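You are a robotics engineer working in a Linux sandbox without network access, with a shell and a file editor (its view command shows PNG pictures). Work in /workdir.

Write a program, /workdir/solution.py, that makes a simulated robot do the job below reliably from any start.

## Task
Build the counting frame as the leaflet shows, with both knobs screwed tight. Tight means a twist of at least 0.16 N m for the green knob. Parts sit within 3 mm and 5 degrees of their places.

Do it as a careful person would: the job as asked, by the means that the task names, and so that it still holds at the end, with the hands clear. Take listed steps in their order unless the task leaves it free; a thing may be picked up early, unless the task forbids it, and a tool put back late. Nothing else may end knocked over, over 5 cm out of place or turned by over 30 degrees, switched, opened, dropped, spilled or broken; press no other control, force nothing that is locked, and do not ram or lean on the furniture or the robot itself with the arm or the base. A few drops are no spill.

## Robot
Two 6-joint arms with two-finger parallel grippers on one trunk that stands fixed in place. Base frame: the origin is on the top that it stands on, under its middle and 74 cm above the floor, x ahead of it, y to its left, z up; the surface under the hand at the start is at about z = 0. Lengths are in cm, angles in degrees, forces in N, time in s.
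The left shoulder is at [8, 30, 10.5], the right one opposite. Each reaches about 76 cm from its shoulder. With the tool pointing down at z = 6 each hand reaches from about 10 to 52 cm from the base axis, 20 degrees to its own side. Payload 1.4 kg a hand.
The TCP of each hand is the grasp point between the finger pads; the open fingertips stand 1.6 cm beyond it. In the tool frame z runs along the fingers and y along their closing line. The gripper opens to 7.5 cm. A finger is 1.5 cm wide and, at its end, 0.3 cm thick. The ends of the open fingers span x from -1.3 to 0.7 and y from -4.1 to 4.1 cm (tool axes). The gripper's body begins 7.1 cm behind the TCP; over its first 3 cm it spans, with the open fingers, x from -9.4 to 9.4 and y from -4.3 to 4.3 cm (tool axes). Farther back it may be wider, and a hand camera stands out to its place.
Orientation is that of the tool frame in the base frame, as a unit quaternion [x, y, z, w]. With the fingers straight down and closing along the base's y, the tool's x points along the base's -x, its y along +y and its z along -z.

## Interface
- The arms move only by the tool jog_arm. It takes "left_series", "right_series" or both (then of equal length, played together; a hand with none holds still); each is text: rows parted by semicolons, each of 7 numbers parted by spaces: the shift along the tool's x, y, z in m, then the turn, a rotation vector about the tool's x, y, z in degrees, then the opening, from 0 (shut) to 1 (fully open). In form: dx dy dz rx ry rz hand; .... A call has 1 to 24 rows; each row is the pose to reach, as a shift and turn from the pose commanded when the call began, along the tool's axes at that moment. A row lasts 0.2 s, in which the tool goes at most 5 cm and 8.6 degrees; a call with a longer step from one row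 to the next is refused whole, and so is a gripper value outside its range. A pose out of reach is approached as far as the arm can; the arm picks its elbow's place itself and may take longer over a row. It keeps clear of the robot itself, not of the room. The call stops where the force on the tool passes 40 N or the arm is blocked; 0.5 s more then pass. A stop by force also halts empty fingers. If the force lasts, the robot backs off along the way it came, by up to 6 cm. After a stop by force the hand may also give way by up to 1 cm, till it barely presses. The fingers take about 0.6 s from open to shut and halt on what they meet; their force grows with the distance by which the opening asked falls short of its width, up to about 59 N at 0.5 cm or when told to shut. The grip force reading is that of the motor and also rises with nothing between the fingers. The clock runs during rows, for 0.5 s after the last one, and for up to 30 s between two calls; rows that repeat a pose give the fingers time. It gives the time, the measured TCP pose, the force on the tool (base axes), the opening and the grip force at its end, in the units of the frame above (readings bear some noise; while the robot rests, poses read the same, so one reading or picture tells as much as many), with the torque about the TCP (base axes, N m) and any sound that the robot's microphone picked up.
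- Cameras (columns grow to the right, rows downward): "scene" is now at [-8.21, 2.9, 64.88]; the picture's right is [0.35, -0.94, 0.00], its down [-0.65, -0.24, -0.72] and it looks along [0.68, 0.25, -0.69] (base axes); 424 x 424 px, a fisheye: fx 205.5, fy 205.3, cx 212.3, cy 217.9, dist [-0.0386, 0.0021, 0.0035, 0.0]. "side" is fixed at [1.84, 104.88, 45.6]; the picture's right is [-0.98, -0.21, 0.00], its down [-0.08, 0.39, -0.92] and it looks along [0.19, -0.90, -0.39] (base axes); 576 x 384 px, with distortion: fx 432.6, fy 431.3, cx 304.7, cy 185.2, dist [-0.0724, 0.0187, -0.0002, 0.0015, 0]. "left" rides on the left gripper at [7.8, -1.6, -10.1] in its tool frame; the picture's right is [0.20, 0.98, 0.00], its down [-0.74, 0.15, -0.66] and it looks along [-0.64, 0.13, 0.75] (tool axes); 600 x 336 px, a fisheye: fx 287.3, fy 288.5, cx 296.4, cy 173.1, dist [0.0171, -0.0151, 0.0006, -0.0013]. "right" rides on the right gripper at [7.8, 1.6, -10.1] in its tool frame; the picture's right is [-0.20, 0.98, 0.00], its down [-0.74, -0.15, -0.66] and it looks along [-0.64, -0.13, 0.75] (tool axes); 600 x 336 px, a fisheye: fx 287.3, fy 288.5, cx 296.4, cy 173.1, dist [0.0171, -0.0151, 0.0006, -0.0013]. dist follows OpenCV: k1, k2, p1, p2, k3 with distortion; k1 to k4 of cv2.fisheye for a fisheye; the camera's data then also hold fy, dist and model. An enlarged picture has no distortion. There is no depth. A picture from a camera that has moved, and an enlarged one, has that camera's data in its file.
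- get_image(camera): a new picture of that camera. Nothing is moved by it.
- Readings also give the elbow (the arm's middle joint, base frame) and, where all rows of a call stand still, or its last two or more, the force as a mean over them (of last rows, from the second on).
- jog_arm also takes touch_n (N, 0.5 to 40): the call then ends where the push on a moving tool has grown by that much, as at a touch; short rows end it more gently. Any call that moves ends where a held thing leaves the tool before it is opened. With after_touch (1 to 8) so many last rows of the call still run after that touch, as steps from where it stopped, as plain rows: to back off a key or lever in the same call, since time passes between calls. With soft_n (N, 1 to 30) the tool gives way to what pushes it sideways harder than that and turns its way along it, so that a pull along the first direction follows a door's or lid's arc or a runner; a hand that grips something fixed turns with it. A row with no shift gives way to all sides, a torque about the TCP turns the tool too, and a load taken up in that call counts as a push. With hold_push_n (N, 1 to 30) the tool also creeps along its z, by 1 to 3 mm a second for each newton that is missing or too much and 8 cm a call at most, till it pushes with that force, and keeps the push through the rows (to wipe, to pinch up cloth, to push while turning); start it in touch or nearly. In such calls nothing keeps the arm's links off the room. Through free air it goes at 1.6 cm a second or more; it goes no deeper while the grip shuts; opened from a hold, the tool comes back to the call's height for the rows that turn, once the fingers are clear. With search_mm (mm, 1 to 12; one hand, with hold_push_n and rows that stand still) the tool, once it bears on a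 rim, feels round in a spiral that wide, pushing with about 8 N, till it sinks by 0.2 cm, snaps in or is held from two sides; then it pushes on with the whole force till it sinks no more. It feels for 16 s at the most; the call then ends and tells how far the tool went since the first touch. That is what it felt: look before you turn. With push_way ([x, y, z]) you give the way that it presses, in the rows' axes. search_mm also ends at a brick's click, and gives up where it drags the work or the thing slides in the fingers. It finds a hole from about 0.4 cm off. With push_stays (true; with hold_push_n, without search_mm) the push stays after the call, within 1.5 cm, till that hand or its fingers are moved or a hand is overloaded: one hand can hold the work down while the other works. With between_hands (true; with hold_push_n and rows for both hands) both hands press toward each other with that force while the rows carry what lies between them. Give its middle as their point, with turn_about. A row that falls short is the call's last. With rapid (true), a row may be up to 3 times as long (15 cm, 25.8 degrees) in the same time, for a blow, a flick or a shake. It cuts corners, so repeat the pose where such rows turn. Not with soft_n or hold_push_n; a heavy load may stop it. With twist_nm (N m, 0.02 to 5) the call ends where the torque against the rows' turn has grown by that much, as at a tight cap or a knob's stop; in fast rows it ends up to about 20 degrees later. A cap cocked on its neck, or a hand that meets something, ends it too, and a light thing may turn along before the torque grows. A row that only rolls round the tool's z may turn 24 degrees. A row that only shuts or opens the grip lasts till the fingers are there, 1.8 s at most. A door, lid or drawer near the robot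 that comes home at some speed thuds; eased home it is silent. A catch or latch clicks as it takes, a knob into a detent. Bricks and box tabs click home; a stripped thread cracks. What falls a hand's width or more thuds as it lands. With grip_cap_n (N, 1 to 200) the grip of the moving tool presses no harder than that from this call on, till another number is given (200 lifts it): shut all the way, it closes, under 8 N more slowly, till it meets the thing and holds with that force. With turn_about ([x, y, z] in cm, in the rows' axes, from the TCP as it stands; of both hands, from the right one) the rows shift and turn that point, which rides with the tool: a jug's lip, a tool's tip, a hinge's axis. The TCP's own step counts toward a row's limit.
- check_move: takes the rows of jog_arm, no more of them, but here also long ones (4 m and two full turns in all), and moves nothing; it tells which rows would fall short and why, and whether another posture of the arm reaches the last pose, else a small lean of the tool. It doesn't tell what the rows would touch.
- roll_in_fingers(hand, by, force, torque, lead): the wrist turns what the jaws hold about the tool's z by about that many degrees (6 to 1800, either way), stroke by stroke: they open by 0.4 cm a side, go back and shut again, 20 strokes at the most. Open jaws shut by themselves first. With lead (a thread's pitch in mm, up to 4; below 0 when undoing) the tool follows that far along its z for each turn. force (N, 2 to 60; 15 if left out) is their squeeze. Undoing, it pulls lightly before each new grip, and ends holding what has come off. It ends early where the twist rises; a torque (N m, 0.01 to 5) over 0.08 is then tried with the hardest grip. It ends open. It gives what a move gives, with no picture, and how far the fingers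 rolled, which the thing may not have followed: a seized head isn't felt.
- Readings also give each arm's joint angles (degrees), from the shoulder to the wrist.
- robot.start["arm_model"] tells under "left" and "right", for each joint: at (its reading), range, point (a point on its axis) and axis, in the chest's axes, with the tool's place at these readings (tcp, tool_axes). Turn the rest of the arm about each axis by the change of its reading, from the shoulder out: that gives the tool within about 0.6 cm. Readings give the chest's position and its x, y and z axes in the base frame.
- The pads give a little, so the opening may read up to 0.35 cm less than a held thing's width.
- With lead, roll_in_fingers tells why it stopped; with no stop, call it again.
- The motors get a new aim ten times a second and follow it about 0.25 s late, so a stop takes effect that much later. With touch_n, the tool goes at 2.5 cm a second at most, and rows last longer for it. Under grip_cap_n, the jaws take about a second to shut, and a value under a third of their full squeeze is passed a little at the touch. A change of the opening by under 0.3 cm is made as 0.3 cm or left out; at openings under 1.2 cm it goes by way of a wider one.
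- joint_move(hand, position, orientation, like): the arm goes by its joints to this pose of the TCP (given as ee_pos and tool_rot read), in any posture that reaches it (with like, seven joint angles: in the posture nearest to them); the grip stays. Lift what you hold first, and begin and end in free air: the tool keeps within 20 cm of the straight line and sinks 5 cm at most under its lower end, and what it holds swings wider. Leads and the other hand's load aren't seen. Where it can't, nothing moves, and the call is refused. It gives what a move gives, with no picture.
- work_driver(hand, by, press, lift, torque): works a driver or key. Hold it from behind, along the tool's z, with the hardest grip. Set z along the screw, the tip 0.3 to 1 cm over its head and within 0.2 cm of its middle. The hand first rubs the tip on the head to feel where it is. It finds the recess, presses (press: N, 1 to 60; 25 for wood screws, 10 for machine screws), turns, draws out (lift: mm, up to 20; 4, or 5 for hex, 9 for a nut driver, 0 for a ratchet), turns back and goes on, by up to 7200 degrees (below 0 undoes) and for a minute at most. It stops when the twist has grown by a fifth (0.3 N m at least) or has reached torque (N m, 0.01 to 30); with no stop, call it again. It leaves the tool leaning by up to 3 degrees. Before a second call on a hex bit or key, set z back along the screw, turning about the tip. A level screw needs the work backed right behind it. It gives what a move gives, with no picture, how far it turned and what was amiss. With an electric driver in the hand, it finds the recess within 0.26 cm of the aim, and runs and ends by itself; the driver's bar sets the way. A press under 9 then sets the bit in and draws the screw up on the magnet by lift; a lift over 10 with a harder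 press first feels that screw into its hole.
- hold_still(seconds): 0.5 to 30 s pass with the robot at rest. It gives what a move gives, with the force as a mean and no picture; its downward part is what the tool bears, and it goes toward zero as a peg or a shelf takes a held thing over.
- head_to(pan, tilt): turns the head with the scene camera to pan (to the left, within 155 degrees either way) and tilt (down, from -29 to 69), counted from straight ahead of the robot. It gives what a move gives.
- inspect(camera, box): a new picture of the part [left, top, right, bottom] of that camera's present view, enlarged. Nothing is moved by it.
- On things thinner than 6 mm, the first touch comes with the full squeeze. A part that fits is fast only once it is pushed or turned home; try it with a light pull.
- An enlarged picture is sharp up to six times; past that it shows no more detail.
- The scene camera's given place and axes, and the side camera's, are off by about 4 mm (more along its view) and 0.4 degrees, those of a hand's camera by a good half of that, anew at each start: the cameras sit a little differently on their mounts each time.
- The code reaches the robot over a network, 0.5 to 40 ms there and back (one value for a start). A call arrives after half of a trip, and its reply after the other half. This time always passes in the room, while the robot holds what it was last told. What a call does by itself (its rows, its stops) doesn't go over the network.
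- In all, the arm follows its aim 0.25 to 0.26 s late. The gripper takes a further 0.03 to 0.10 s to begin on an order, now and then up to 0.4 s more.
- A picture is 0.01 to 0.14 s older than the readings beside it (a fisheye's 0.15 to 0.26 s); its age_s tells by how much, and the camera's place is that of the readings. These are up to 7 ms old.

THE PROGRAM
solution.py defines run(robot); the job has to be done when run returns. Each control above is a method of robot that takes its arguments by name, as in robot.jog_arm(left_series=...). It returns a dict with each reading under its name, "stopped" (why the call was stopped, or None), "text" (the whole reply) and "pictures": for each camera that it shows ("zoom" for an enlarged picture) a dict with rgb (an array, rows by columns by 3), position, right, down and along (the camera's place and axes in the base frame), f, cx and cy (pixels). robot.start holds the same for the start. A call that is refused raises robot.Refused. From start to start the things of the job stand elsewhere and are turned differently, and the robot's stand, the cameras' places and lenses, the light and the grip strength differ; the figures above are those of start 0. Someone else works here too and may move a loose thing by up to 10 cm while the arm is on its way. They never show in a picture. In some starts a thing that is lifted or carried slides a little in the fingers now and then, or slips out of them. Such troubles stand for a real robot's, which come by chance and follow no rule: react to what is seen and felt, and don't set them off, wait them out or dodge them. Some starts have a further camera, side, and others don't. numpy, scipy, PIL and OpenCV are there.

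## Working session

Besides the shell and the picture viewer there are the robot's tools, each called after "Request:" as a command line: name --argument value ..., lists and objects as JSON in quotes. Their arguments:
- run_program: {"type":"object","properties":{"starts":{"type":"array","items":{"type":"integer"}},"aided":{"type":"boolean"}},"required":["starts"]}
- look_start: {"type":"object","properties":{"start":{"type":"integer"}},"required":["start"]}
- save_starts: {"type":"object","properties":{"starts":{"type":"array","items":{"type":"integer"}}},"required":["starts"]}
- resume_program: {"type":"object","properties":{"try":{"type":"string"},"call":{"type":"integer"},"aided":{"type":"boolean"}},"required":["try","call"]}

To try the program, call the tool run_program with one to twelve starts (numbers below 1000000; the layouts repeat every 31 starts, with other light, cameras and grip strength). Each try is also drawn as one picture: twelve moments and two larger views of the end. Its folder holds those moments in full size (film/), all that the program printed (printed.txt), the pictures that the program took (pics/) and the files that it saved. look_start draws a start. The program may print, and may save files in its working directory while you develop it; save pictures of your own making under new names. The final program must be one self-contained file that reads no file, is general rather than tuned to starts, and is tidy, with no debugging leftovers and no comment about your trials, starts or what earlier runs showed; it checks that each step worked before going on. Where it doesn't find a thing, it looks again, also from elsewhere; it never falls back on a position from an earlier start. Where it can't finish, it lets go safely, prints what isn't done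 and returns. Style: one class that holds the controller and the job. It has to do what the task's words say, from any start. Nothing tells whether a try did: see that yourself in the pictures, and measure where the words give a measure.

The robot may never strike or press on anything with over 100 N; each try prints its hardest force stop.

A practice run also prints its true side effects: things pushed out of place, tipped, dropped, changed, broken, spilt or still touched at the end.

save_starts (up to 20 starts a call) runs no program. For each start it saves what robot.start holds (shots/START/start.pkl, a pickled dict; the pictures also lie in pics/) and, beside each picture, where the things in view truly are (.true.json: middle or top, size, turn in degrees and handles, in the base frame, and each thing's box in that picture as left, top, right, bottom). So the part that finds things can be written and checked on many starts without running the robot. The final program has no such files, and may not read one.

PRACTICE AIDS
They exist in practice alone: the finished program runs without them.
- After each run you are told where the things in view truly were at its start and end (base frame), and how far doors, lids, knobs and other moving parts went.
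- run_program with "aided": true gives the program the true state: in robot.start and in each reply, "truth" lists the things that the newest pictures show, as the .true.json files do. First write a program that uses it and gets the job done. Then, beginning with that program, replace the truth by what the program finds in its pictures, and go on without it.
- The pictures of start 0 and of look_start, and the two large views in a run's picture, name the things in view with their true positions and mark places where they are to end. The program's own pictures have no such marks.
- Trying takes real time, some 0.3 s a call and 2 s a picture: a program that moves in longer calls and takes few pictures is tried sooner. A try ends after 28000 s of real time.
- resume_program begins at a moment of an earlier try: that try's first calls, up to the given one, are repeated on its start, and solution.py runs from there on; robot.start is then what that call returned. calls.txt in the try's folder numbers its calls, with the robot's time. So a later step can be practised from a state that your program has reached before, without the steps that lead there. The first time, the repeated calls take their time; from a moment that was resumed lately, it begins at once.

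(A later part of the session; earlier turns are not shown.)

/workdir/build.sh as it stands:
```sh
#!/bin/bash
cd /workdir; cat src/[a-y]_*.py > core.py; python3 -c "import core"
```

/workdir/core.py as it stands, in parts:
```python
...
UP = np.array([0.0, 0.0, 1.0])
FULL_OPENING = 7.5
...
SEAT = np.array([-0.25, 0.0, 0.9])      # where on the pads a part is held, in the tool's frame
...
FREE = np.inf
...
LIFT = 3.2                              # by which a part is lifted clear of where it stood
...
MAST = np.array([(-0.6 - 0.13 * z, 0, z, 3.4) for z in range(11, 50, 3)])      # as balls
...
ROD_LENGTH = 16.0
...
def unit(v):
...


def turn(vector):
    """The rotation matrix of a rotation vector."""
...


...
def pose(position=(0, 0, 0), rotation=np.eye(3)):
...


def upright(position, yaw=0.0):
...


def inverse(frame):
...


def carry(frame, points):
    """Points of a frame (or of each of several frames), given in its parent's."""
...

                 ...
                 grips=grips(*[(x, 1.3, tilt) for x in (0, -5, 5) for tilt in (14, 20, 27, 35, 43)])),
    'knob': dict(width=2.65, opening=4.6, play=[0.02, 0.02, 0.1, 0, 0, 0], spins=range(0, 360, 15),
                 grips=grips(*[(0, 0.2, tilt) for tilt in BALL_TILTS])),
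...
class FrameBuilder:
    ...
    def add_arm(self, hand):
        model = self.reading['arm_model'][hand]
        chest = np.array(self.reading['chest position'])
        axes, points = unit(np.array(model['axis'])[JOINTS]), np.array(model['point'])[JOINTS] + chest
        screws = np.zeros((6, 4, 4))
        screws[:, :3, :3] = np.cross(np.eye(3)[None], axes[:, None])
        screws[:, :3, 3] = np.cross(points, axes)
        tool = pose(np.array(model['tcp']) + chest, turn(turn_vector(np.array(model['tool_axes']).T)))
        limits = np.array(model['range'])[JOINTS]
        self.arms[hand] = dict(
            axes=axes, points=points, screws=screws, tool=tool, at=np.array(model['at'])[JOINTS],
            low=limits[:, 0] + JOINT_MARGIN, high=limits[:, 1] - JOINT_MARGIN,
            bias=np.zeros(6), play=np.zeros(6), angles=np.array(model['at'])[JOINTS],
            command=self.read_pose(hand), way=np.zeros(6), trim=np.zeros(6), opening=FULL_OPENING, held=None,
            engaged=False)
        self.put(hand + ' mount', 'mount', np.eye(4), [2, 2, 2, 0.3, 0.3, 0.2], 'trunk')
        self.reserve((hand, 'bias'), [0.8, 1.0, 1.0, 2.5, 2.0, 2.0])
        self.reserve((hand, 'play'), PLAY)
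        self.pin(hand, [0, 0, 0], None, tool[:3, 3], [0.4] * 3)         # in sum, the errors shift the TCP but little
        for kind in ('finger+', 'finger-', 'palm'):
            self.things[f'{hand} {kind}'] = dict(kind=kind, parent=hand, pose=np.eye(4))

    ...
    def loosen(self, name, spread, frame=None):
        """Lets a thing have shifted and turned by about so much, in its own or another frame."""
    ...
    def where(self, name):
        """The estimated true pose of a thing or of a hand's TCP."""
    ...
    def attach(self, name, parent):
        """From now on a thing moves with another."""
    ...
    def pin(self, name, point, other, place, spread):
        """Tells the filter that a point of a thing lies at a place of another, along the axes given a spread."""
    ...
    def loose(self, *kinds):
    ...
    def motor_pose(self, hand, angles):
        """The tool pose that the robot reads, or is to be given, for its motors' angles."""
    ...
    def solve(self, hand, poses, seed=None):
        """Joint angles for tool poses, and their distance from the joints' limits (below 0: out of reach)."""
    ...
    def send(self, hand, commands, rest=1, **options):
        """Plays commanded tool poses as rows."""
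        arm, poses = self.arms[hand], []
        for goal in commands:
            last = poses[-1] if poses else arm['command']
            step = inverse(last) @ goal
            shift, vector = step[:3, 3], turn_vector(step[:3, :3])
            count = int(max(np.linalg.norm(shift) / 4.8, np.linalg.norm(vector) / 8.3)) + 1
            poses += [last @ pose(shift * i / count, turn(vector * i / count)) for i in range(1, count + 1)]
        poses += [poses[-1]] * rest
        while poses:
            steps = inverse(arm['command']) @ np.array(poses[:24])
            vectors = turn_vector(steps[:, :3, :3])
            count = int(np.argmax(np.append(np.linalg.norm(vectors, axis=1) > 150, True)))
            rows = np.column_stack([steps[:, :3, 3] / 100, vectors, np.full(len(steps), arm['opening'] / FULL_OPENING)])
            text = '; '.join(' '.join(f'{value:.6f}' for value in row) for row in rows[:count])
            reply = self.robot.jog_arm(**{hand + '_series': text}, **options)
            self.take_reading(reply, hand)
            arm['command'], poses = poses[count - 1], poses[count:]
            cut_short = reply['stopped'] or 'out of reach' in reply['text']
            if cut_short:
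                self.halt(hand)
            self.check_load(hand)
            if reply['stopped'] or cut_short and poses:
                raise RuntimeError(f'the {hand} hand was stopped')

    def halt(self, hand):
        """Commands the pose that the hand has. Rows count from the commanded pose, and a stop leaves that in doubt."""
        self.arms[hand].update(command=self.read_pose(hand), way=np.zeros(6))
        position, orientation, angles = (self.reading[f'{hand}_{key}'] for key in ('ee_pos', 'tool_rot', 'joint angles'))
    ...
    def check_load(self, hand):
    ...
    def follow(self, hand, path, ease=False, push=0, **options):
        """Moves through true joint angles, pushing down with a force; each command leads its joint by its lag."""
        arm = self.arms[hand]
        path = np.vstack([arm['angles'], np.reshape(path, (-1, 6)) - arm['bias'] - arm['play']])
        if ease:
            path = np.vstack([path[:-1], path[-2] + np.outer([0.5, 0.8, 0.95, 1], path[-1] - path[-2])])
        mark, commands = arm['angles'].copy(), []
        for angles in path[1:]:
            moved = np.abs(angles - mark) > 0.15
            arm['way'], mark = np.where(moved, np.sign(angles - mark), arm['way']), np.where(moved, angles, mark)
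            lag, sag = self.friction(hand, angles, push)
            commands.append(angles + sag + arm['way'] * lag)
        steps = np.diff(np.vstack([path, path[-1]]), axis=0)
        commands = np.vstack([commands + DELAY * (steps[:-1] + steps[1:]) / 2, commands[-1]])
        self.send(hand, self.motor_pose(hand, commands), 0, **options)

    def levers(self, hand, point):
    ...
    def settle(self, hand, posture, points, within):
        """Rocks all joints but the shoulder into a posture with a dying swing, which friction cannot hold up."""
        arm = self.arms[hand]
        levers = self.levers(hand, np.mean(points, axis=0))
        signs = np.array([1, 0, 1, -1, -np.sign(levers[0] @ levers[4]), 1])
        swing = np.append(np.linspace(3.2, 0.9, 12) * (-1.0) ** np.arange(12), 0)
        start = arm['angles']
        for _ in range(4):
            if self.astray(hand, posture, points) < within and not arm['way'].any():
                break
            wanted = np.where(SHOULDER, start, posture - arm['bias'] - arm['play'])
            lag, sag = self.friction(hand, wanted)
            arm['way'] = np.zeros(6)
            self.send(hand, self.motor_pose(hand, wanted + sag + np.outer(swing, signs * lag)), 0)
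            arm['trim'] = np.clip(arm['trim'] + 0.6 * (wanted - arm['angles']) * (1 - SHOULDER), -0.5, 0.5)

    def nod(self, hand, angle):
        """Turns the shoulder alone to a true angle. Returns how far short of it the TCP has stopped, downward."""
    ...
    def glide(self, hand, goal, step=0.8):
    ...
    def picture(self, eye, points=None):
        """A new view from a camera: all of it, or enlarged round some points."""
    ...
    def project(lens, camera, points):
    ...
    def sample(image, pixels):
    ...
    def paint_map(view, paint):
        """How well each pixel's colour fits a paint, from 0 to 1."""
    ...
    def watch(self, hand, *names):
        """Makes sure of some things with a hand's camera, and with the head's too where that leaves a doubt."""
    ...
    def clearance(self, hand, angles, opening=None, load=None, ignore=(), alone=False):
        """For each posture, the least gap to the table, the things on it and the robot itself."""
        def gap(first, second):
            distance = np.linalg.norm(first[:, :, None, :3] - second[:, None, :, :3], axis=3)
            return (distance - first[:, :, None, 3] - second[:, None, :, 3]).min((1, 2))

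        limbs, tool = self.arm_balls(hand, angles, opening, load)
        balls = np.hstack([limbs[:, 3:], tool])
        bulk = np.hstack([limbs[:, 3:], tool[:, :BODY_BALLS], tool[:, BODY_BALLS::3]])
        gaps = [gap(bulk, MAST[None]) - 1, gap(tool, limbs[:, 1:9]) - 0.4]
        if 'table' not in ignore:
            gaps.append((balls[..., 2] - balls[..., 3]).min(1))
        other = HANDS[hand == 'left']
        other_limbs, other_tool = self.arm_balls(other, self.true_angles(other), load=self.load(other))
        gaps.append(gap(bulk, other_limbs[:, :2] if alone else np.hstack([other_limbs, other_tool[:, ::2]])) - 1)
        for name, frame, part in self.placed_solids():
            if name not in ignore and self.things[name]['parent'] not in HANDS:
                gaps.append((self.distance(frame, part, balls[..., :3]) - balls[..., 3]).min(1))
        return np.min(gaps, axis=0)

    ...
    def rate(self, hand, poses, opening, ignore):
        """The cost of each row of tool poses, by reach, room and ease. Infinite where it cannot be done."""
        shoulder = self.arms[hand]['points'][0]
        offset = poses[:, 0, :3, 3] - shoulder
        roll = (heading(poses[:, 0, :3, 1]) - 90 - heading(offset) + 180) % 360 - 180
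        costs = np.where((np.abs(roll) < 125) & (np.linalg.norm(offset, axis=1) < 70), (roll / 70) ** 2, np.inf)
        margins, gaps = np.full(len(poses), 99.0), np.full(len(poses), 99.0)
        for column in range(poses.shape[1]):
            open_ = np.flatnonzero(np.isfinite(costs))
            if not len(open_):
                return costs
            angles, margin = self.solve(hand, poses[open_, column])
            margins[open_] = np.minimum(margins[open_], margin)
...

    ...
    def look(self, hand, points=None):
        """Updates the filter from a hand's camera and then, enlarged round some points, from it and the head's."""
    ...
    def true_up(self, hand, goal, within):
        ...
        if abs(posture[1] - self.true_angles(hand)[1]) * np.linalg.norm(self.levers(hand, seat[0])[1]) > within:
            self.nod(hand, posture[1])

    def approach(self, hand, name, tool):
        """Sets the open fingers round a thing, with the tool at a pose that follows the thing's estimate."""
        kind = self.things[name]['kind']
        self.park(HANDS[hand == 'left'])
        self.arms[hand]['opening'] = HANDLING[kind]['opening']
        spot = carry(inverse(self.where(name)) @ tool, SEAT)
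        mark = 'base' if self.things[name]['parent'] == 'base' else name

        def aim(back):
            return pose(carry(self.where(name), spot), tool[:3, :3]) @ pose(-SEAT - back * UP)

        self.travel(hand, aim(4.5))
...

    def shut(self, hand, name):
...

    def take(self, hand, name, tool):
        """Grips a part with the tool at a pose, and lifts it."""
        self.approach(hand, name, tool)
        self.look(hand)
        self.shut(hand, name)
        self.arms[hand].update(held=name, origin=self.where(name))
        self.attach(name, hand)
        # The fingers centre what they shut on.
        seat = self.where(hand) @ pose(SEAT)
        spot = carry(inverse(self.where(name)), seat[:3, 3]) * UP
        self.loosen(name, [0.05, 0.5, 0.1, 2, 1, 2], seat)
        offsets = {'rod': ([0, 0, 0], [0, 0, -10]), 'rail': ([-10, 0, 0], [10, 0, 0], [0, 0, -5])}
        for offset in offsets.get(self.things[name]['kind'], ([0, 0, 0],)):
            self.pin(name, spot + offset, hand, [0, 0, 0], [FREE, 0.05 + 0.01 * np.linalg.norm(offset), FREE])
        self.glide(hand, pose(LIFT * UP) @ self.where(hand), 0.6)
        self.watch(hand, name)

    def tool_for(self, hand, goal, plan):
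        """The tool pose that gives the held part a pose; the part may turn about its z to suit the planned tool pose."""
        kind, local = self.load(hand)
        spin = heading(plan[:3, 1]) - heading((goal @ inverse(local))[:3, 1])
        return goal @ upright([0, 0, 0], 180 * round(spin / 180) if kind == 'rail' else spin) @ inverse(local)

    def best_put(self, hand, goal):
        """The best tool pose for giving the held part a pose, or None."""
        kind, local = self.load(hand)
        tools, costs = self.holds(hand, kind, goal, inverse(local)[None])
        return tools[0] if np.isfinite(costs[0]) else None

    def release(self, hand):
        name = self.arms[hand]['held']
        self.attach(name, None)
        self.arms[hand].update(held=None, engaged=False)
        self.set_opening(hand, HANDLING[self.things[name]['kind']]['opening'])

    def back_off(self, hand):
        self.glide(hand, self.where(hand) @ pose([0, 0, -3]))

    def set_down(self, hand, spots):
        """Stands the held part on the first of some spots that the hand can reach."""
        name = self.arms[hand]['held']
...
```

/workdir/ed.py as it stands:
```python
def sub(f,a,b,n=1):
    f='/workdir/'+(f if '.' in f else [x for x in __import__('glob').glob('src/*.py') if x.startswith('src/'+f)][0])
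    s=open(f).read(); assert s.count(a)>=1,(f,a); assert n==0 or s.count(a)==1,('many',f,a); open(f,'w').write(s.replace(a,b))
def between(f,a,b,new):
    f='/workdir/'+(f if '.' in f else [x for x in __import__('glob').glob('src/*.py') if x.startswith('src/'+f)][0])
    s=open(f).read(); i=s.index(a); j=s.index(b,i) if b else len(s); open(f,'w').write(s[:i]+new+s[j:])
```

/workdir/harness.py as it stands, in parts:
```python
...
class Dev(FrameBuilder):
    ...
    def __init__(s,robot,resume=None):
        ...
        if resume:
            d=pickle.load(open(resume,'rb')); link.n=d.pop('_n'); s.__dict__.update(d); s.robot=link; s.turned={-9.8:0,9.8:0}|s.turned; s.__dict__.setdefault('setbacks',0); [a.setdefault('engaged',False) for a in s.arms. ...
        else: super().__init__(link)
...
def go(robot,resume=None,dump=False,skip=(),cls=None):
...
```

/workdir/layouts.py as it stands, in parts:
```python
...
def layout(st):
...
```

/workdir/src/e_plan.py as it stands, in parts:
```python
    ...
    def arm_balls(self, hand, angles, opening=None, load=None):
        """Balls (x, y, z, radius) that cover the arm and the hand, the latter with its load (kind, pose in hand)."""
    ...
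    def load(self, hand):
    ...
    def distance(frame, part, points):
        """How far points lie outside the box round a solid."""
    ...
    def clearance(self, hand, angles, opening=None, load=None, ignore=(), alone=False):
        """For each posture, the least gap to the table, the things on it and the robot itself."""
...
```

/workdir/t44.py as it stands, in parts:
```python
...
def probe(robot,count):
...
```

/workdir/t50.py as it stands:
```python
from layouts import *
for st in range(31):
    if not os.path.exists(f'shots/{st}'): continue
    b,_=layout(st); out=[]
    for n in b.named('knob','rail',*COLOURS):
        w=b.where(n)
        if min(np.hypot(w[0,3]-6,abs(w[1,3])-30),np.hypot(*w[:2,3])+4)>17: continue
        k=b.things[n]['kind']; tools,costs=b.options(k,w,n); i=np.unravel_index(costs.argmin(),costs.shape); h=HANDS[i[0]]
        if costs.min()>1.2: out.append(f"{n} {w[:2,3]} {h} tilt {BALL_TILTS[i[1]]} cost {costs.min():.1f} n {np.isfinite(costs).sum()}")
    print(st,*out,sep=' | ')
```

```bash
cd /workdir && python3 t50.py; python3 t51.py; python3 - <<'E'
import pickle,collections,re
P=pickle.load(open('runs/038_start8/probe.pkl','rb')); print(type(P),len(P)); 
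x=P[0] if isinstance(P,list) else P
print(str(x)[:900])
E
```

```text
0
1
2
3
4
5
6
7
8 | knob 1 [ 12.3 -20. ] right tilt -27 cost 1.3 n 4
9
10 | knob 1 [ 14.1 -28.9] left tilt -35 cost inf n 0
11
12
13 | knob 1 [ 13.5 -37.5] right tilt -35 cost 2.0 n 2
14
15
16
17
18
19
20
21
22
23
25
26
27
28
29
30
runs/028_start10/tr_0668.pkl [-13.   0. 140.  66.  83.  15.] [ 14.46 -28.93   2.29] tool x [-0.78  0.44  0.45] z [-0.39  0.22 -0.89]
  foot [(19, [12.5, -30.7, 1.1], np.float64(1.88)), (21, [12.8, -30.9, 2.1], np.float64(2.16)), (20, [13.0, -31.0, 0.8], np.float64(2.43)), (23, [13.2, -31.3, 3.2], np.float64(2.44))]
  arm 0 1 1.0249146603431152 [ 12.69 -26.01  15.87   1.9 ] [  7.77 -30.7   10.4    5.8 ]
runs/036_start13/tr_0505.pkl [-71. -14. 140.  67.  87.  19.] [ 13.83 -38.49   3.65] tool x [0.   0.97 0.24] z [ 0.01  0.24 -0.97]
  foot [(30, [10.5, -41.5, 7.2], np.float64(-0.49)), (28, [10.9, -42.0, 5.1], np.float64(-0.09)), (27, [10.9, -40.5, 5.5], np.float64(-0.09)), (26, [10.9, -38.8, 5.9], np.float64(-0.09))]
  arm 29 1 1.1675438080231242 [ 10.49 -39.47   7.71   1.  ] [  8.74 -32.03   9.94   5.8 ]
runs/036_start13/tr_0592.pkl [-66. -17. 137.  73.  86.  24.] [ 14.71 -37.24   6.08] tool x [-0.01  0.97  0.25] z [ 0.    0.25 -0.97]
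  foot [(28, [11.8, -40.8, 7.5], np.float64(1.06)), (27, [11.8, -39.3, 7.9], np.float64(1.28)), (24, [12.1, -38.3, 6.6], np.float64(1.32)), (23, [12.1, -37.1, 6.9], np.float64(1.33))]
  arm 29 1 0.04508830078460502 [ 11.41 -38.32  10.14   1.  ] [  8.88 -31.96   9.96   5.8 ]
runs/036_start8/tr_0495.pkl [ 88.  41.  62.  62. 112.  55.] [  9.43 -18.46   7.01] tool x [-0.77  0.45 -0.46] z [ 0.4  -0.24 -0.89]
  foot [(19, [8.5, -20.8, 5.7], np.float64(-1.23)), (20, [9.1, -21.1, 6.0], np.float64(-0.91)), (21, [8.1, -20.6, 6.5], np.float64(-0.42)), (22, [9.2, -21.3, 7.2], np.float64(0.27))]
  arm 31 1 3.393860387855752 [  9.31 -22.19  12.69   1.  ] [  5.6  -31.37  10.23   5.8 ]
<class 'tuple'> 2
([('left', array([[ 4.16010528,  0.903405  , 62.36604728, 83.96728748, 88.18261471,
         3.72964154],
       [ 7.09114173,  1.4243899 , 63.52847339, 84.04035587, 87.82349408,
         6.22351749],
       [10.02217818,  1.9453748 , 64.6908995 , 84.11342426, 87.46437345,
         8.71739344],
       [12.95321463,  2.4663597 , 65.85332561, 84.18649264, 87.10525282,
        11.21126939],
       [15.88425108,  2.9873446 , 67.01575172, 84.25956103, 86.74613218,
        13.70514534],
       [18.81528753,  3.5083295 , 68.17817783, 84.33262942, 86.38701155,
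        16.19902129],
       [21.74632398,  4.0293144 , 69.34060394, 84.4056978 , 86.02789092,
        18.69289724],
       [24.67736043,  4.5502993 , 70.50303005, 84.47876619, 85.66877029,
        21.18677319],
       [27.60839688,  5.0712842 , 71.66545617, 84.55183458, 85.30964966,
        23.68064915],
       [30.53943333,  5.5922691 , 
```

```bash
cd /workdir && cat > t53.py <<'E'
from layouts import *
import sys
def parts(b,hand,angles,op):
    def gap(first, second):
        d = np.linalg.norm(first[:, :, None, :3] - second[:, None, :, :3], axis=3)
        return (d - first[:, :, None, 3] - second[:, None, :, 3]).min((1, 2))
    limbs, tool = b.arm_balls(hand, angles, op, None); balls=np.hstack([limbs[:, 3:], tool])
    return gap(tool, limbs[:, 1:9]) - 0.4, np.min([(b.distance(np.eye(4),p,balls[...,:3])-balls[...,3]).min(1) for p in SHAPES['footing']],0)
for st in (10,8,13):
    b,_=layout(st); n='knob 1'; w=b.where(n); h='right'; out=[]
    for gi,g in enumerate(HANDLING['knob']['grips']):
        for sp in range(0,360,5):
            t=w@upright([0,0,0],sp)@g
            rows=np.array([t,pose(LIFT*UP)@t,t@pose([0,0,-3])]); q,m=b.solve(h,rows)
            if m.min()<-6: continue
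            a,f=parts(b,h,q,4.6); c=b.clearance(h,q,4.6,None,(n,'table','tray'),True)
            out.append((min(m.min()/4,c.min()),BALL_TILTS[gi],sp,m,a,f,c,q[0].round()))
    print(st)
    for o in sorted(out,key=lambda o:-o[0])[:6]: print('  ',round(o[0],2),*o[1:])
E
python3 t53.py; cat layouts.py
```

```text
10
   -0.09 -27 335 [18.81  9.99 11.47] [ 0.12 -0.09  0.86] [1.83 1.83 3.07] [ 0.12 -0.09  0.73] [-12.   0. 140.  66.  84.  12.]
   -0.14 -27 340 [18.65  9.89 11.34] [-0.14  0.16  0.57] [2.01 2.01 3.29] [-0.14  0.16  0.57] [ -9.   1. 140.  66.  85.  10.]
   -0.36 -27 330 [18.98 10.11 11.61] [ 0.38 -0.36  1.06] [1.67 1.67 2.85] [ 0.38 -0.36  0.82] [-15.  -0. 141.  66.  83.  14.]
   -0.4 -27 345 [18.51  9.79 11.23] [-0.4  -0.18  0.28] [2.2  2.2  3.52] [-0.4  -0.18  0.28] [ -6.   1. 139.  66.  86.   8.]
   -0.4 -35 350 [15.78  7.49  8.72] [-0.29  0.07  0.85] [2.38 2.38 3.72] [-0.29  0.07 -0.4 ] [ -3.  11. 135.  69.  86.   6.]
   -0.52 -35 345 [15.96  7.63  8.88] [-0.02  0.33  1.04] [2.18 2.18 3.72] [-0.02  0.33 -0.52] [ -6.  11. 136.  69.  85.   7.]
8
   1.03 -27 0 [20.66 12.12 13.18] [2.36 1.67 2.82] [1.03 1.03 2.39] [1.03 1.03 2.39] [ 29.   3. 137.  64.  77.  26.]
   1.0 -35 0 [17.79  9.62 10.52] [3.2  2.21 3.73] [1.   1.   2.72] [1.   1.   1.37] [ 27.  11. 134.  67.  75.  23.]
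   0.96 -15 5 [23.95 15.22 16.25] [1.45 1.12 1.78] [0.96 0.96 1.71] [0.96 0.96 1.71] [ 36.  -9. 141.  61.  82.  30.]
   0.9 -27 5 [20.15 11.72 12.74] [2.75 1.99 3.21] [0.9  0.9  2.23] [0.9  0.9  2.23] [ 32.   4. 136.  64.  78.  24.]
   0.88 -35 5 [17.08  9.03  9.88] [3.55 2.57 4.12] [0.88 0.88 2.56] [0.88 0.88 1.33] [ 30.  12. 133.  67.  76.  21.]
   0.86 -15 0 [24.11 15.33 16.35] [1.12 0.86 1.47] [1.09 1.09 1.86] [1.09 0.86 1.47] [ 34. -10. 142.  60.  82.  33.]
13
   0.54 -35 310 [14.03  6.32  7.11] [0.67 0.72 1.69] [0.54 0.54 1.64] [0.54 0.54 1.64] [-48.  16. 129.  70.  89.   2.]
   0.45 -35 315 [14.    6.3   7.08] [0.45 0.5  1.51] [0.64 0.64 1.86] [0.45 0.5  1.51] [-45.  16. 129.  71.  90.   0.]
   0.45 -35 305 [14.13  6.41  7.2 ] [0.91 0.97 1.89] [0.45 0.45 1.44] [0.45 0.45 1.44] [-51.  16. 129.  70.  87.   4.]
   0.39 -35 300 [14.3   6.55  7.35] [1.17 1.24 2.11] [0.39 0.39 1.25] [0.39 0.39 1.25] [-53.  15. 129.  70.  86.   5.]
   0.3 -27 305 [17.75  9.58 10.61] [0.3  0.52 1.24] [0.47 0.47 1.25] [0.3  0.47 1.24] [-50.   7. 133.  67.  88.   4.]
   0.29 -27 300 [17.87  9.68 10.72] [0.63 0.85 1.51] [0.29 0.4  1.08] [0.29 0.4  1.08] [-53.   7. 133.  67.  87.   6.]
from harness import *
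from ana import Fake
def layout(st):
    s0=pickle.load(open(f'shots/{st}/start.pkl','rb')); b=Dev(Fake(s0)); b.shots=False
    al={}
    for f in os.listdir(f'shots/{st}/pics'):
        if f.endswith('.true.json'):
            for t in json.load(open(f'shots/{st}/pics/'+f))['things']: al[(t['name'],tuple(t['centre']))]=t
    b.from_truth(list(al.values())); b.place_stands()
    fit,F=b.match(b.chart([b.make_view('scene',s0['pictures']['scene'])]),PATTERNS['leaflet'])
    b.put('leaflet','leaflet',F,[0]*6)
    b.start_angles={h:b.arms[h]['angles'].copy() for h in HANDS}
    for h in HANDS: b.arms[h]['angles']=PARKED.copy()
    return b,fit
```

```bash
cd /workdir && awk '/start_knob.*call 487/{f=1} f' runs/036_start8/log.txt | grep -v "^     \|see " | cut -c1-290 | head -48; grep -c . runs/036_start8/calls.txt
```

```text
== start_knob('knob', 9.8, 19.3) real 792: call 487 t=782.7
APPROACH left knob 1 [ 11.6  -19.62   2.09] tilt 27
  [491] travel left [-0.41  0.06  1.04] rot [-0.6 -0.4 -0.5] [ 88.  40.  62.  63. 111.  53.] 9.0
  [492] confirm left ('knob 1',) 0.80/28 | 0.80/28 [-0.03 -0.01  0.  ] 
  [493] !! None ["left hand out of reach, approached as far as the arm can: row 1 (row 1: the arm would meet the robot's body; short by 2.4 cm and 3.0 degrees)"]
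  [494] !! stopped (left hand): the arm was blocked (hand on the robot's body); the commanded pose is now the measured one ["stopped (left hand): the arm was blocked (hand on the robot's body); the commanded pose is now the measured one"]
  [494] glide [-1.34  0.69  3.13] rot [-0.4 -0.3 -0.5] F [-1.2, 0.6, 1.7]
  [495] confirm left ('knob 1',) 0.83/28 | 0.84/28 [-0.01 -0.01  0.  ] 
  [496] !! None ["left hand out of reach, approached as far as the arm can: row 1 (row 1: the arm would meet the robot's body; short by 1.9 cm and 1.0 degrees)"]
  [497] glide [-2.14  1.12  4.95] rot [-0.5 -0.3 -0.5] F [0.0, -0.3, 1.4]
  [498] !! None ["left hand out of reach, approached as far as the arm can: row 1 (row 1: the arm would meet the robot's body; short by 3.0 cm and 6.0 degrees)"]
  [500] !! None ["left hand out of reach, approached as far as the arm can: row 1 (row 1: the arm would meet the robot's body; short by 3.5 cm and 6.0 degrees)"]
  [502] !! None ["left hand out of reach, approached as far as the arm can: row 1 (row 1: the arm would meet the robot's body; short by 3.4 cm and 6.0 degrees)"]
  [504] !! None ["left hand out of reach, approached as far as the arm can: row 1 (row 1: the arm would meet the robot's body; short by 3.4 cm and 6.0 degrees)"]
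  [505] settle x8 3.06 -> 3.08
  [506] !! None ["left hand out of reach, approached as far as the arm can: row 1 (row 1: the arm would meet the robot's body; short by 1.5 cm and 2.0 degrees)"]
  [507] nod short 3.80 F [0.6, -1.4, 0.4] knob 1: true [12.3, -20.0, 1.2] yaw -53.0 tilt 0 | est-true [-0.19  0.05  0.  ] lean 0.0
  [507] at knob 1: true [12.3, -20.0, 1.2] yaw -53.0 tilt 0 | est-true [-0.19  0.05  0.  ] lean 0.0
Setback: the left hand has not got hold of the knob 1.
  [511] glide [ 0.16  0.04 -0.04] rot [ 0.1  0.2 -0.2] F [0.1, 0.6, -2.7]
  [515] travel left  [-141.   14.   63.   80.   88.   -3.] 8.7
  [523] shows scene knob 1 [ 0. 25.]
SURVEY wanting []
== start_knob('knob', 9.8, 19.3) real 834: call 523 t=837.2
APPROACH left knob 1 [ 11.48 -19.77   2.09] tilt 27
  [527] travel left [-0.03  0.13  1.  ] rot [-0.7  0.2 -0.4] [ 88.  48.  48.  76. 114.  69.] 7.7
  [528] confirm left ('knob 1',) 0.68/28 | 0.73/28 [-0.02 -0.03  0.  ] 
  [529] !! None ["left hand out of reach, approached as far as the arm can: row 1 (row 1: the arm would meet the robot's body; short by 2.8 cm and 3.0 degrees)"]
  [530] glide [-1.17  0.45  3.13] rot [-0.5  0.3 -0.5] F [0.1, -0.6, 1.3]
  [531] confirm left ('knob 1',) 0.68/28 | 0.71/28 [-0.01 -0.01  0.  ] 
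  [532] !! stopped in row 1 (left hand): the arm was blocked (hand on the robot's body); the commanded pose is now the measured one ["stopped in row 1 (left hand): the arm was blocked (hand on the robot's body); the commanded pose is now the measured one"]
Setback: the left hand was stopped.
  [534] glide [ 0.21  0.01 -0.2 ] rot [0.2 0.2 0.1] F [1.6, 9.4, -2.8]
  [537] travel left  [-141.   14.   63.   81.   88.   -3.] 7.1
  [545] shows scene knob 1 [ 0. 25.]
SURVEY wanting []
== start_knob('knob', 9.8, 19.3) real 867: call 545 t=880.9
APPROACH left knob 1 [ 11.44 -19.59   1.99] tilt 35
  [548] !! None ["left hand out of reach, approached as far as the arm can: row 20 (row 20: the arm would meet the robot's body; short by 0.6 cm and 1.0 degrees)"]
  [549] !! stopped (left hand): the arm was blocked (hand on the robot's body); the commanded pose is now the measured one ["stopped (left hand): the arm was blocked (hand on the robot's body); the commanded pose is now the measured one"]
  [549] travel left [-0.14 -0.47  1.33] rot [-1.4  0.3 -0.6] [ 91.  36.  71.  53. 118.  54.] 8.0
  [550] confirm left ('knob 1',) 0.77/28 | 0.78/28 [-0.01  0.    0.  ] 
  [551] !! None ["left hand out of reach, approached as far as the arm can: row 1 (row 1: the arm would meet the robot's body; short by 2.4 cm and 2.0 degrees)"]
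  [552] glide [-1.38  0.25  3.31] rot [-1.5  0.3 -0.6] F [0.4, 0.4, 1.6]
  [553] confirm left ('knob 1',) 0.76/28 | 0.77/28 [-0.01  0.    0.  ] 
  [554] !! None ["left hand out of reach, approached as far as the arm can: row 1 (row 1: the arm would meet the robot's body; short by 2.3 cm and 2.0 degrees)"]
  [555] glide [-2.36  0.83  4.96] rot [-1.5  0.3 -0.6] F [-0.4, -0.1, 0.3]
  [556] !! None ["left hand out of reach, approached as far as the arm can: row 1 (row 1: the arm would meet the robot's body; short by 3.1 cm and 6.0 degrees)"]
611
```

```bash
cd /workdir && cp core.py core_f.py && cat > /tmp/e.py <<'E'
from ed import *
sub('b',"opening=FULL_OPENING, held=None,\n            engaged=False)","opening=FULL_OPENING, held=None,\n            engaged=False, snags=[])")
sub('c','''        """Plays commanded tool poses as rows."""''','''        """Plays commanded tool poses as rows. Tells whether the robot's own body has left room for them."""''')
sub('c','''            self.check_load(hand)
            if reply['stopped'] or cut_short and poses:
                raise RuntimeError(f'the {hand} hand was stopped')
''','''            self.check_load(hand)
            if cut_short and "robot's body" in reply['text']:
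                return False
            if reply['stopped'] or cut_short and poses:
                raise RuntimeError(f'the {hand} hand was stopped')
        return True
''')
sub('c','''        self.send(hand, self.motor_pose(hand, commands), 0, **options)
''','''        if not self.send(hand, self.motor_pose(hand, commands), 0, **options):
            arm['snags'].append(self.motor_pose(hand, path[-1]))
            raise RuntimeError(f"the {hand} hand has come too near the robot's body")
''')
sub('c','''            self.send(hand, self.motor_pose(hand, wanted + sag + np.outer(swing, signs * lag)), 0)
''','''            if not self.send(hand, self.motor_pose(hand, wanted + sag + np.outer(swing, signs * lag)), 0):
                self.follow(hand, wanted + arm['bias'] + arm['play'], ease=True)       # there is no room to swing
                break
''')
sub('a',"'knob': dict(width=2.65, opening=4.6, play=[0.02, 0.02, 0.1, 0, 0, 0], spins=range(0, 360, 15),","'knob': dict(width=2.65, opening=4.6, play=[0.02, 0.02, 0.1, 0, 0, 0], spins=range(0, 360, 6),")
sub('e','''gaps = [gap(bulk, MAST[None]) - 1, gap(tool, limbs[:, 1:9]) - 0.4]''','''gaps = [gap(bulk, MAST[None]) - 1, gap(tool, limbs[:, 1:9]) - 0.4 + 0.2 * min(self.setbacks, 3)]''')
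sub('f','''        margins, gaps = np.full(len(poses), 99.0), np.full(len(poses), 99.0)
''','''        for snag in self.arms[hand]['snags']:
            costs += 4 * np.exp(-np.sum(((poses[:, 0] - snag) * [4, 4, 4, 0.25]) ** 2, axis=(1, 2)))
        margins, gaps = np.full(len(poses), 99.0), np.full(len(poses), 99.0)
''') if 'margins, gaps = np.full' in open('/workdir/src/f_handle.py').read() else sub('e','''        margins, gaps = np.full(len(poses), 99.0), np.full(len(poses), 99.0)
''','''        for snag in self.arms[hand]['snags']:
            costs += 4 * np.exp(-np.sum(((poses[:, 0] - snag) * [4, 4, 4, 0.25]) ** 2, axis=(1, 2)))
        margins, gaps = np.full(len(poses), 99.0), np.full(len(poses), 99.0)
''')
sub('f','''            self.nod(hand, posture[1])

''','''            self.nod(hand, posture[1])
        if np.linalg.norm(carry(self.where(hand), SEAT) - seat[0]) > 0.75:
            raise RuntimeError(f'the {hand} hand does not get to {seat[0].round(1)}')

''')
sub('f','''        spot = carry(inverse(self.where(name)) @ tool, SEAT)
        mark = 'base' if self.things[name]['parent'] == 'base' else name

        def aim(back):
            return pose(carry(self.where(name), spot), tool[:3, :3]) @ pose(-SEAT - back * UP)
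''','''        grip = inverse(self.where(name)) @ tool
        mark = 'base' if self.things[name]['parent'] == 'base' else name

        def aim(back):
            return self.where(name) @ grip @ pose(-back * UP)
''')
between('f','    def take(self','    def tool_for','''    def take(self, hand, name, tool):
        """Grips a part with the tool at a pose, and lifts it."""
        kind = self.things[name]['kind']
        if kind == 'rod':
            self.loosen(name, [0.2, 0.2, 0, 2, 2, 0], self.where(name) @ pose(ROD_LENGTH / 2 * UP))
        self.approach(hand, name, tool)
        self.look(hand)
        self.shut(hand, name)
        self.arms[hand].update(held=name, origin=self.where(name))
        self.attach(name, hand)
        # The fingers centre what they shut on.
        seat = self.where(hand) @ pose(SEAT)
        spot = carry(inverse(self.where(name)), seat[:3, 3]) * UP
        self.loosen(name, [0.05, 0.5, 0.1, 2, 1, 2], seat)
        offsets = {'rod': ([0, 0, 0], [0, 0, -10]), 'rail': ([-10, 0, 0], [10, 0, 0], [0, 0, -5])}
        for offset in offsets.get(kind, ([0, 0, 0],)):
            self.pin(name, spot + offset, hand, [0, 0, 0], [FREE, 0.05 + 0.01 * np.linalg.norm(offset), FREE])
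        if kind == 'rod':
            self.draw_out(hand, name)
        else:
            self.glide(hand, pose(LIFT * UP) @ self.where(hand), 0.6)
        self.watch(hand, name)

    def draw_out(self, hand, name):
        """Lifts a gripped rod out of the holder. It is stood upright first, since a leaning rod jams."""
        foot = self.arms[hand]['origin'][:3, 3]
        frame = self.where(name)
        tool = pose(foot, turn(np.degrees(np.cross(frame[:3, 2], UP))) @ frame[:3, :3]) @ inverse(self.things[name]['pose'])
        self.glide(hand, tool, 0.2)
        self.glide(hand, pose(LIFT * UP) @ tool, 0.4)
        if self.rods_risen(self.picture(hand)):
            self.glide(hand, tool, 0.4)
            self.release(hand)
            raise RuntimeError(f'the {name} sticks in the holder')

    def rods_risen(self, view):
        """Tells whether the rods that should stand in the holder reach higher than they did."""
        camera, fits = self.where(view['eye'] + ' eye'), []
        for rod in self.loose('rod'):
            if self.things[rod]['parent'] is None:
                axis = carry(self.where(rod), np.outer(ROD_LENGTH + np.linspace(0.8, 1.8, 6), UP))
                across = unit(np.cross(axis[0] - camera[:3, 3], UP))
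                pixels = self.project(view, camera, axis + np.linspace(-1.5, 1.5, 11)[:, None, None] * across)
                wood = self.sample(self.paint_map(view, 'wood'), pixels).mean(1)
                fits.append(wood[3:-3].max() - wood[[0, -1]].mean())
        return len(fits) > 0 and np.mean(fits) > 0.5

''')
E
PYTHONPATH=. python3 /tmp/e.py; ./build.sh; grep -n "engaged" harness.py | cut -c1-60; sed -i "s/\[a.setdefault('engaged',False) for a in s.arms.values()\]/[(a.setdefault('engaged',False),a.setdefault('snags',[])) for a in s.arms.values()]/" harness.py
cat > t54.py <<'E'
from t32 import *
import re
for run in sorted(glob.glob('runs/0[23]*')):
    f=run+'/log.txt' if os.path.exists(run+'/log.txt') else run+'/printed.txt'
    if not os.path.exists(f): continue
    out=[]
    for m in re.finditer(r'\[(\d+)\] taken: .* (rod \d): true',open(f).read()):
        g=f'{run}/tr_{int(m[1]):04d}.pkl'
        if not os.path.exists(g): continue
        try: self,view=load(g)
        except Exception as e: continue
        camera, fits = self.where(view['eye'] + ' eye'), []
        for rod in self.loose('rod'):
            if self.things[rod]['parent'] is None:
                axis = carry(self.where(rod), np.outer(ROD_LENGTH + np.linspace(0.8, 1.8, 6), UP))
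                across = unit(np.cross(axis[0] - camera[:3, 3], UP))
                pixels = self.project(view, camera, axis + np.linspace(-1.5, 1.5, 11)[:, None, None] * across)
                wood = self.sample(self.paint_map(view, 'wood'), pixels).mean(1)
                fits.append(wood[3:-3].max() - wood[[0, -1]].mean())
        out.append(np.round(fits,2))
    if out: print(run,*out)
E
python3 t54.py
```

```text
26:            d=pickle.load(open(resume,'rb')); link.n=d.po
runs/022_start0 [0. 0.] [0.] []
runs/028_start10 [0. 0.] [0.01] []
runs/028_start3 [0. 0.] [-0.1] []
runs/029_start1 [0.   0.49] [-0.07] []
runs/029_start17 [ 0.   -0.01] [-0.08] []
runs/029_start28 [0.03 0.  ] [0.24] []
runs/029_start4 [-0.06 -0.36] [-0.47] []
runs/030_start28 [-0.06  0.  ] [0.] []
runs/030_start6 [0.39 0.  ] [0.34] []
runs/035_start12 [-0.    0.36] [-0.] []
runs/035_start13 [0.26 0.37] [0.12] []
runs/035_start14 [0.01 0.08] [0.34] []
runs/035_start15 [ 0.02 -0.06] [0.] []
runs/036_start11 [-0.    0.16] [0.32] []
runs/036_start13 [0.27 0.03] [-0.07] []
runs/036_start2 [0.92 0.98]
runs/036_start5 [-0.05  0.  ] [0.1] []
runs/036_start7 [-0. -0.] [-0.01] []
runs/036_start8 [0.1  0.38] [0.54] []
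```

```bash
cd /workdir && sed -i 's/wood\[\[0, -1\]\].mean()/wood[[0, -1]].max()/' t54.py src/f_handle.py && sed -i 's/np.mean(fits) > 0.5/np.mean(fits) > 0.65/' src/f_handle.py && ./build.sh && python3 t54.py | tr '\n' ';' && python3 t50.py | grep knob; cat > solution.py <<'E'
import sys; sys.path.insert(0,'/workdir')
from harness import *
def run(robot): go(robot,dump=True)
E
cp solution.py stub_dev.py; df -h /workdir | tail -1; du -sh runs; nproc
```

```text
runs/022_start0 [0. 0.] [0.] [];runs/028_start10 [0. 0.] [0.01] [];runs/028_start3 [0. 0.] [-0.2] [];runs/029_start1 [0.   0.49] [-0.14] [];runs/029_start17 [ 0.   -0.04] [-0.17] [];runs/029_start28 [0. 0.] [0.18] [];runs/029_start4 [-0.12 -0.73] [-0.97] [];runs/030_start28 [-0.16  0.  ] [0.] [];runs/030_start6 [0.39 0.  ] [0.] [];runs/035_start12 [-0.    0.11] [-0.] [];runs/035_start13 [-0.19 -0.05] [0.08] [];runs/035_start14 [-0.21 -0.02] [0.34] [];runs/035_start15 [-0.15 -0.2 ] [0.] [];runs/036_start11 [-0.01 -0.1 ] [0.32] [];runs/036_start13 [-0.15 -0.39] [-0.14] [];runs/036_start2 [0.84 0.96];runs/036_start5 [-0.42  0.  ] [0.04] [];runs/036_start7 [-0.01 -0.25] [-0.01] [];runs/036_start8 [-0.23  0.26] [0.44] [];8 | knob 1 [ 12.3 -20. ] right tilt -15 cost 1.2 n 8
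13 | knob 1 [ 13.5 -37.5] right tilt -35 cost 1.7 n 2
/dev/vda        252G  8.8G   73G  11% /
7.0G	runs
2
```

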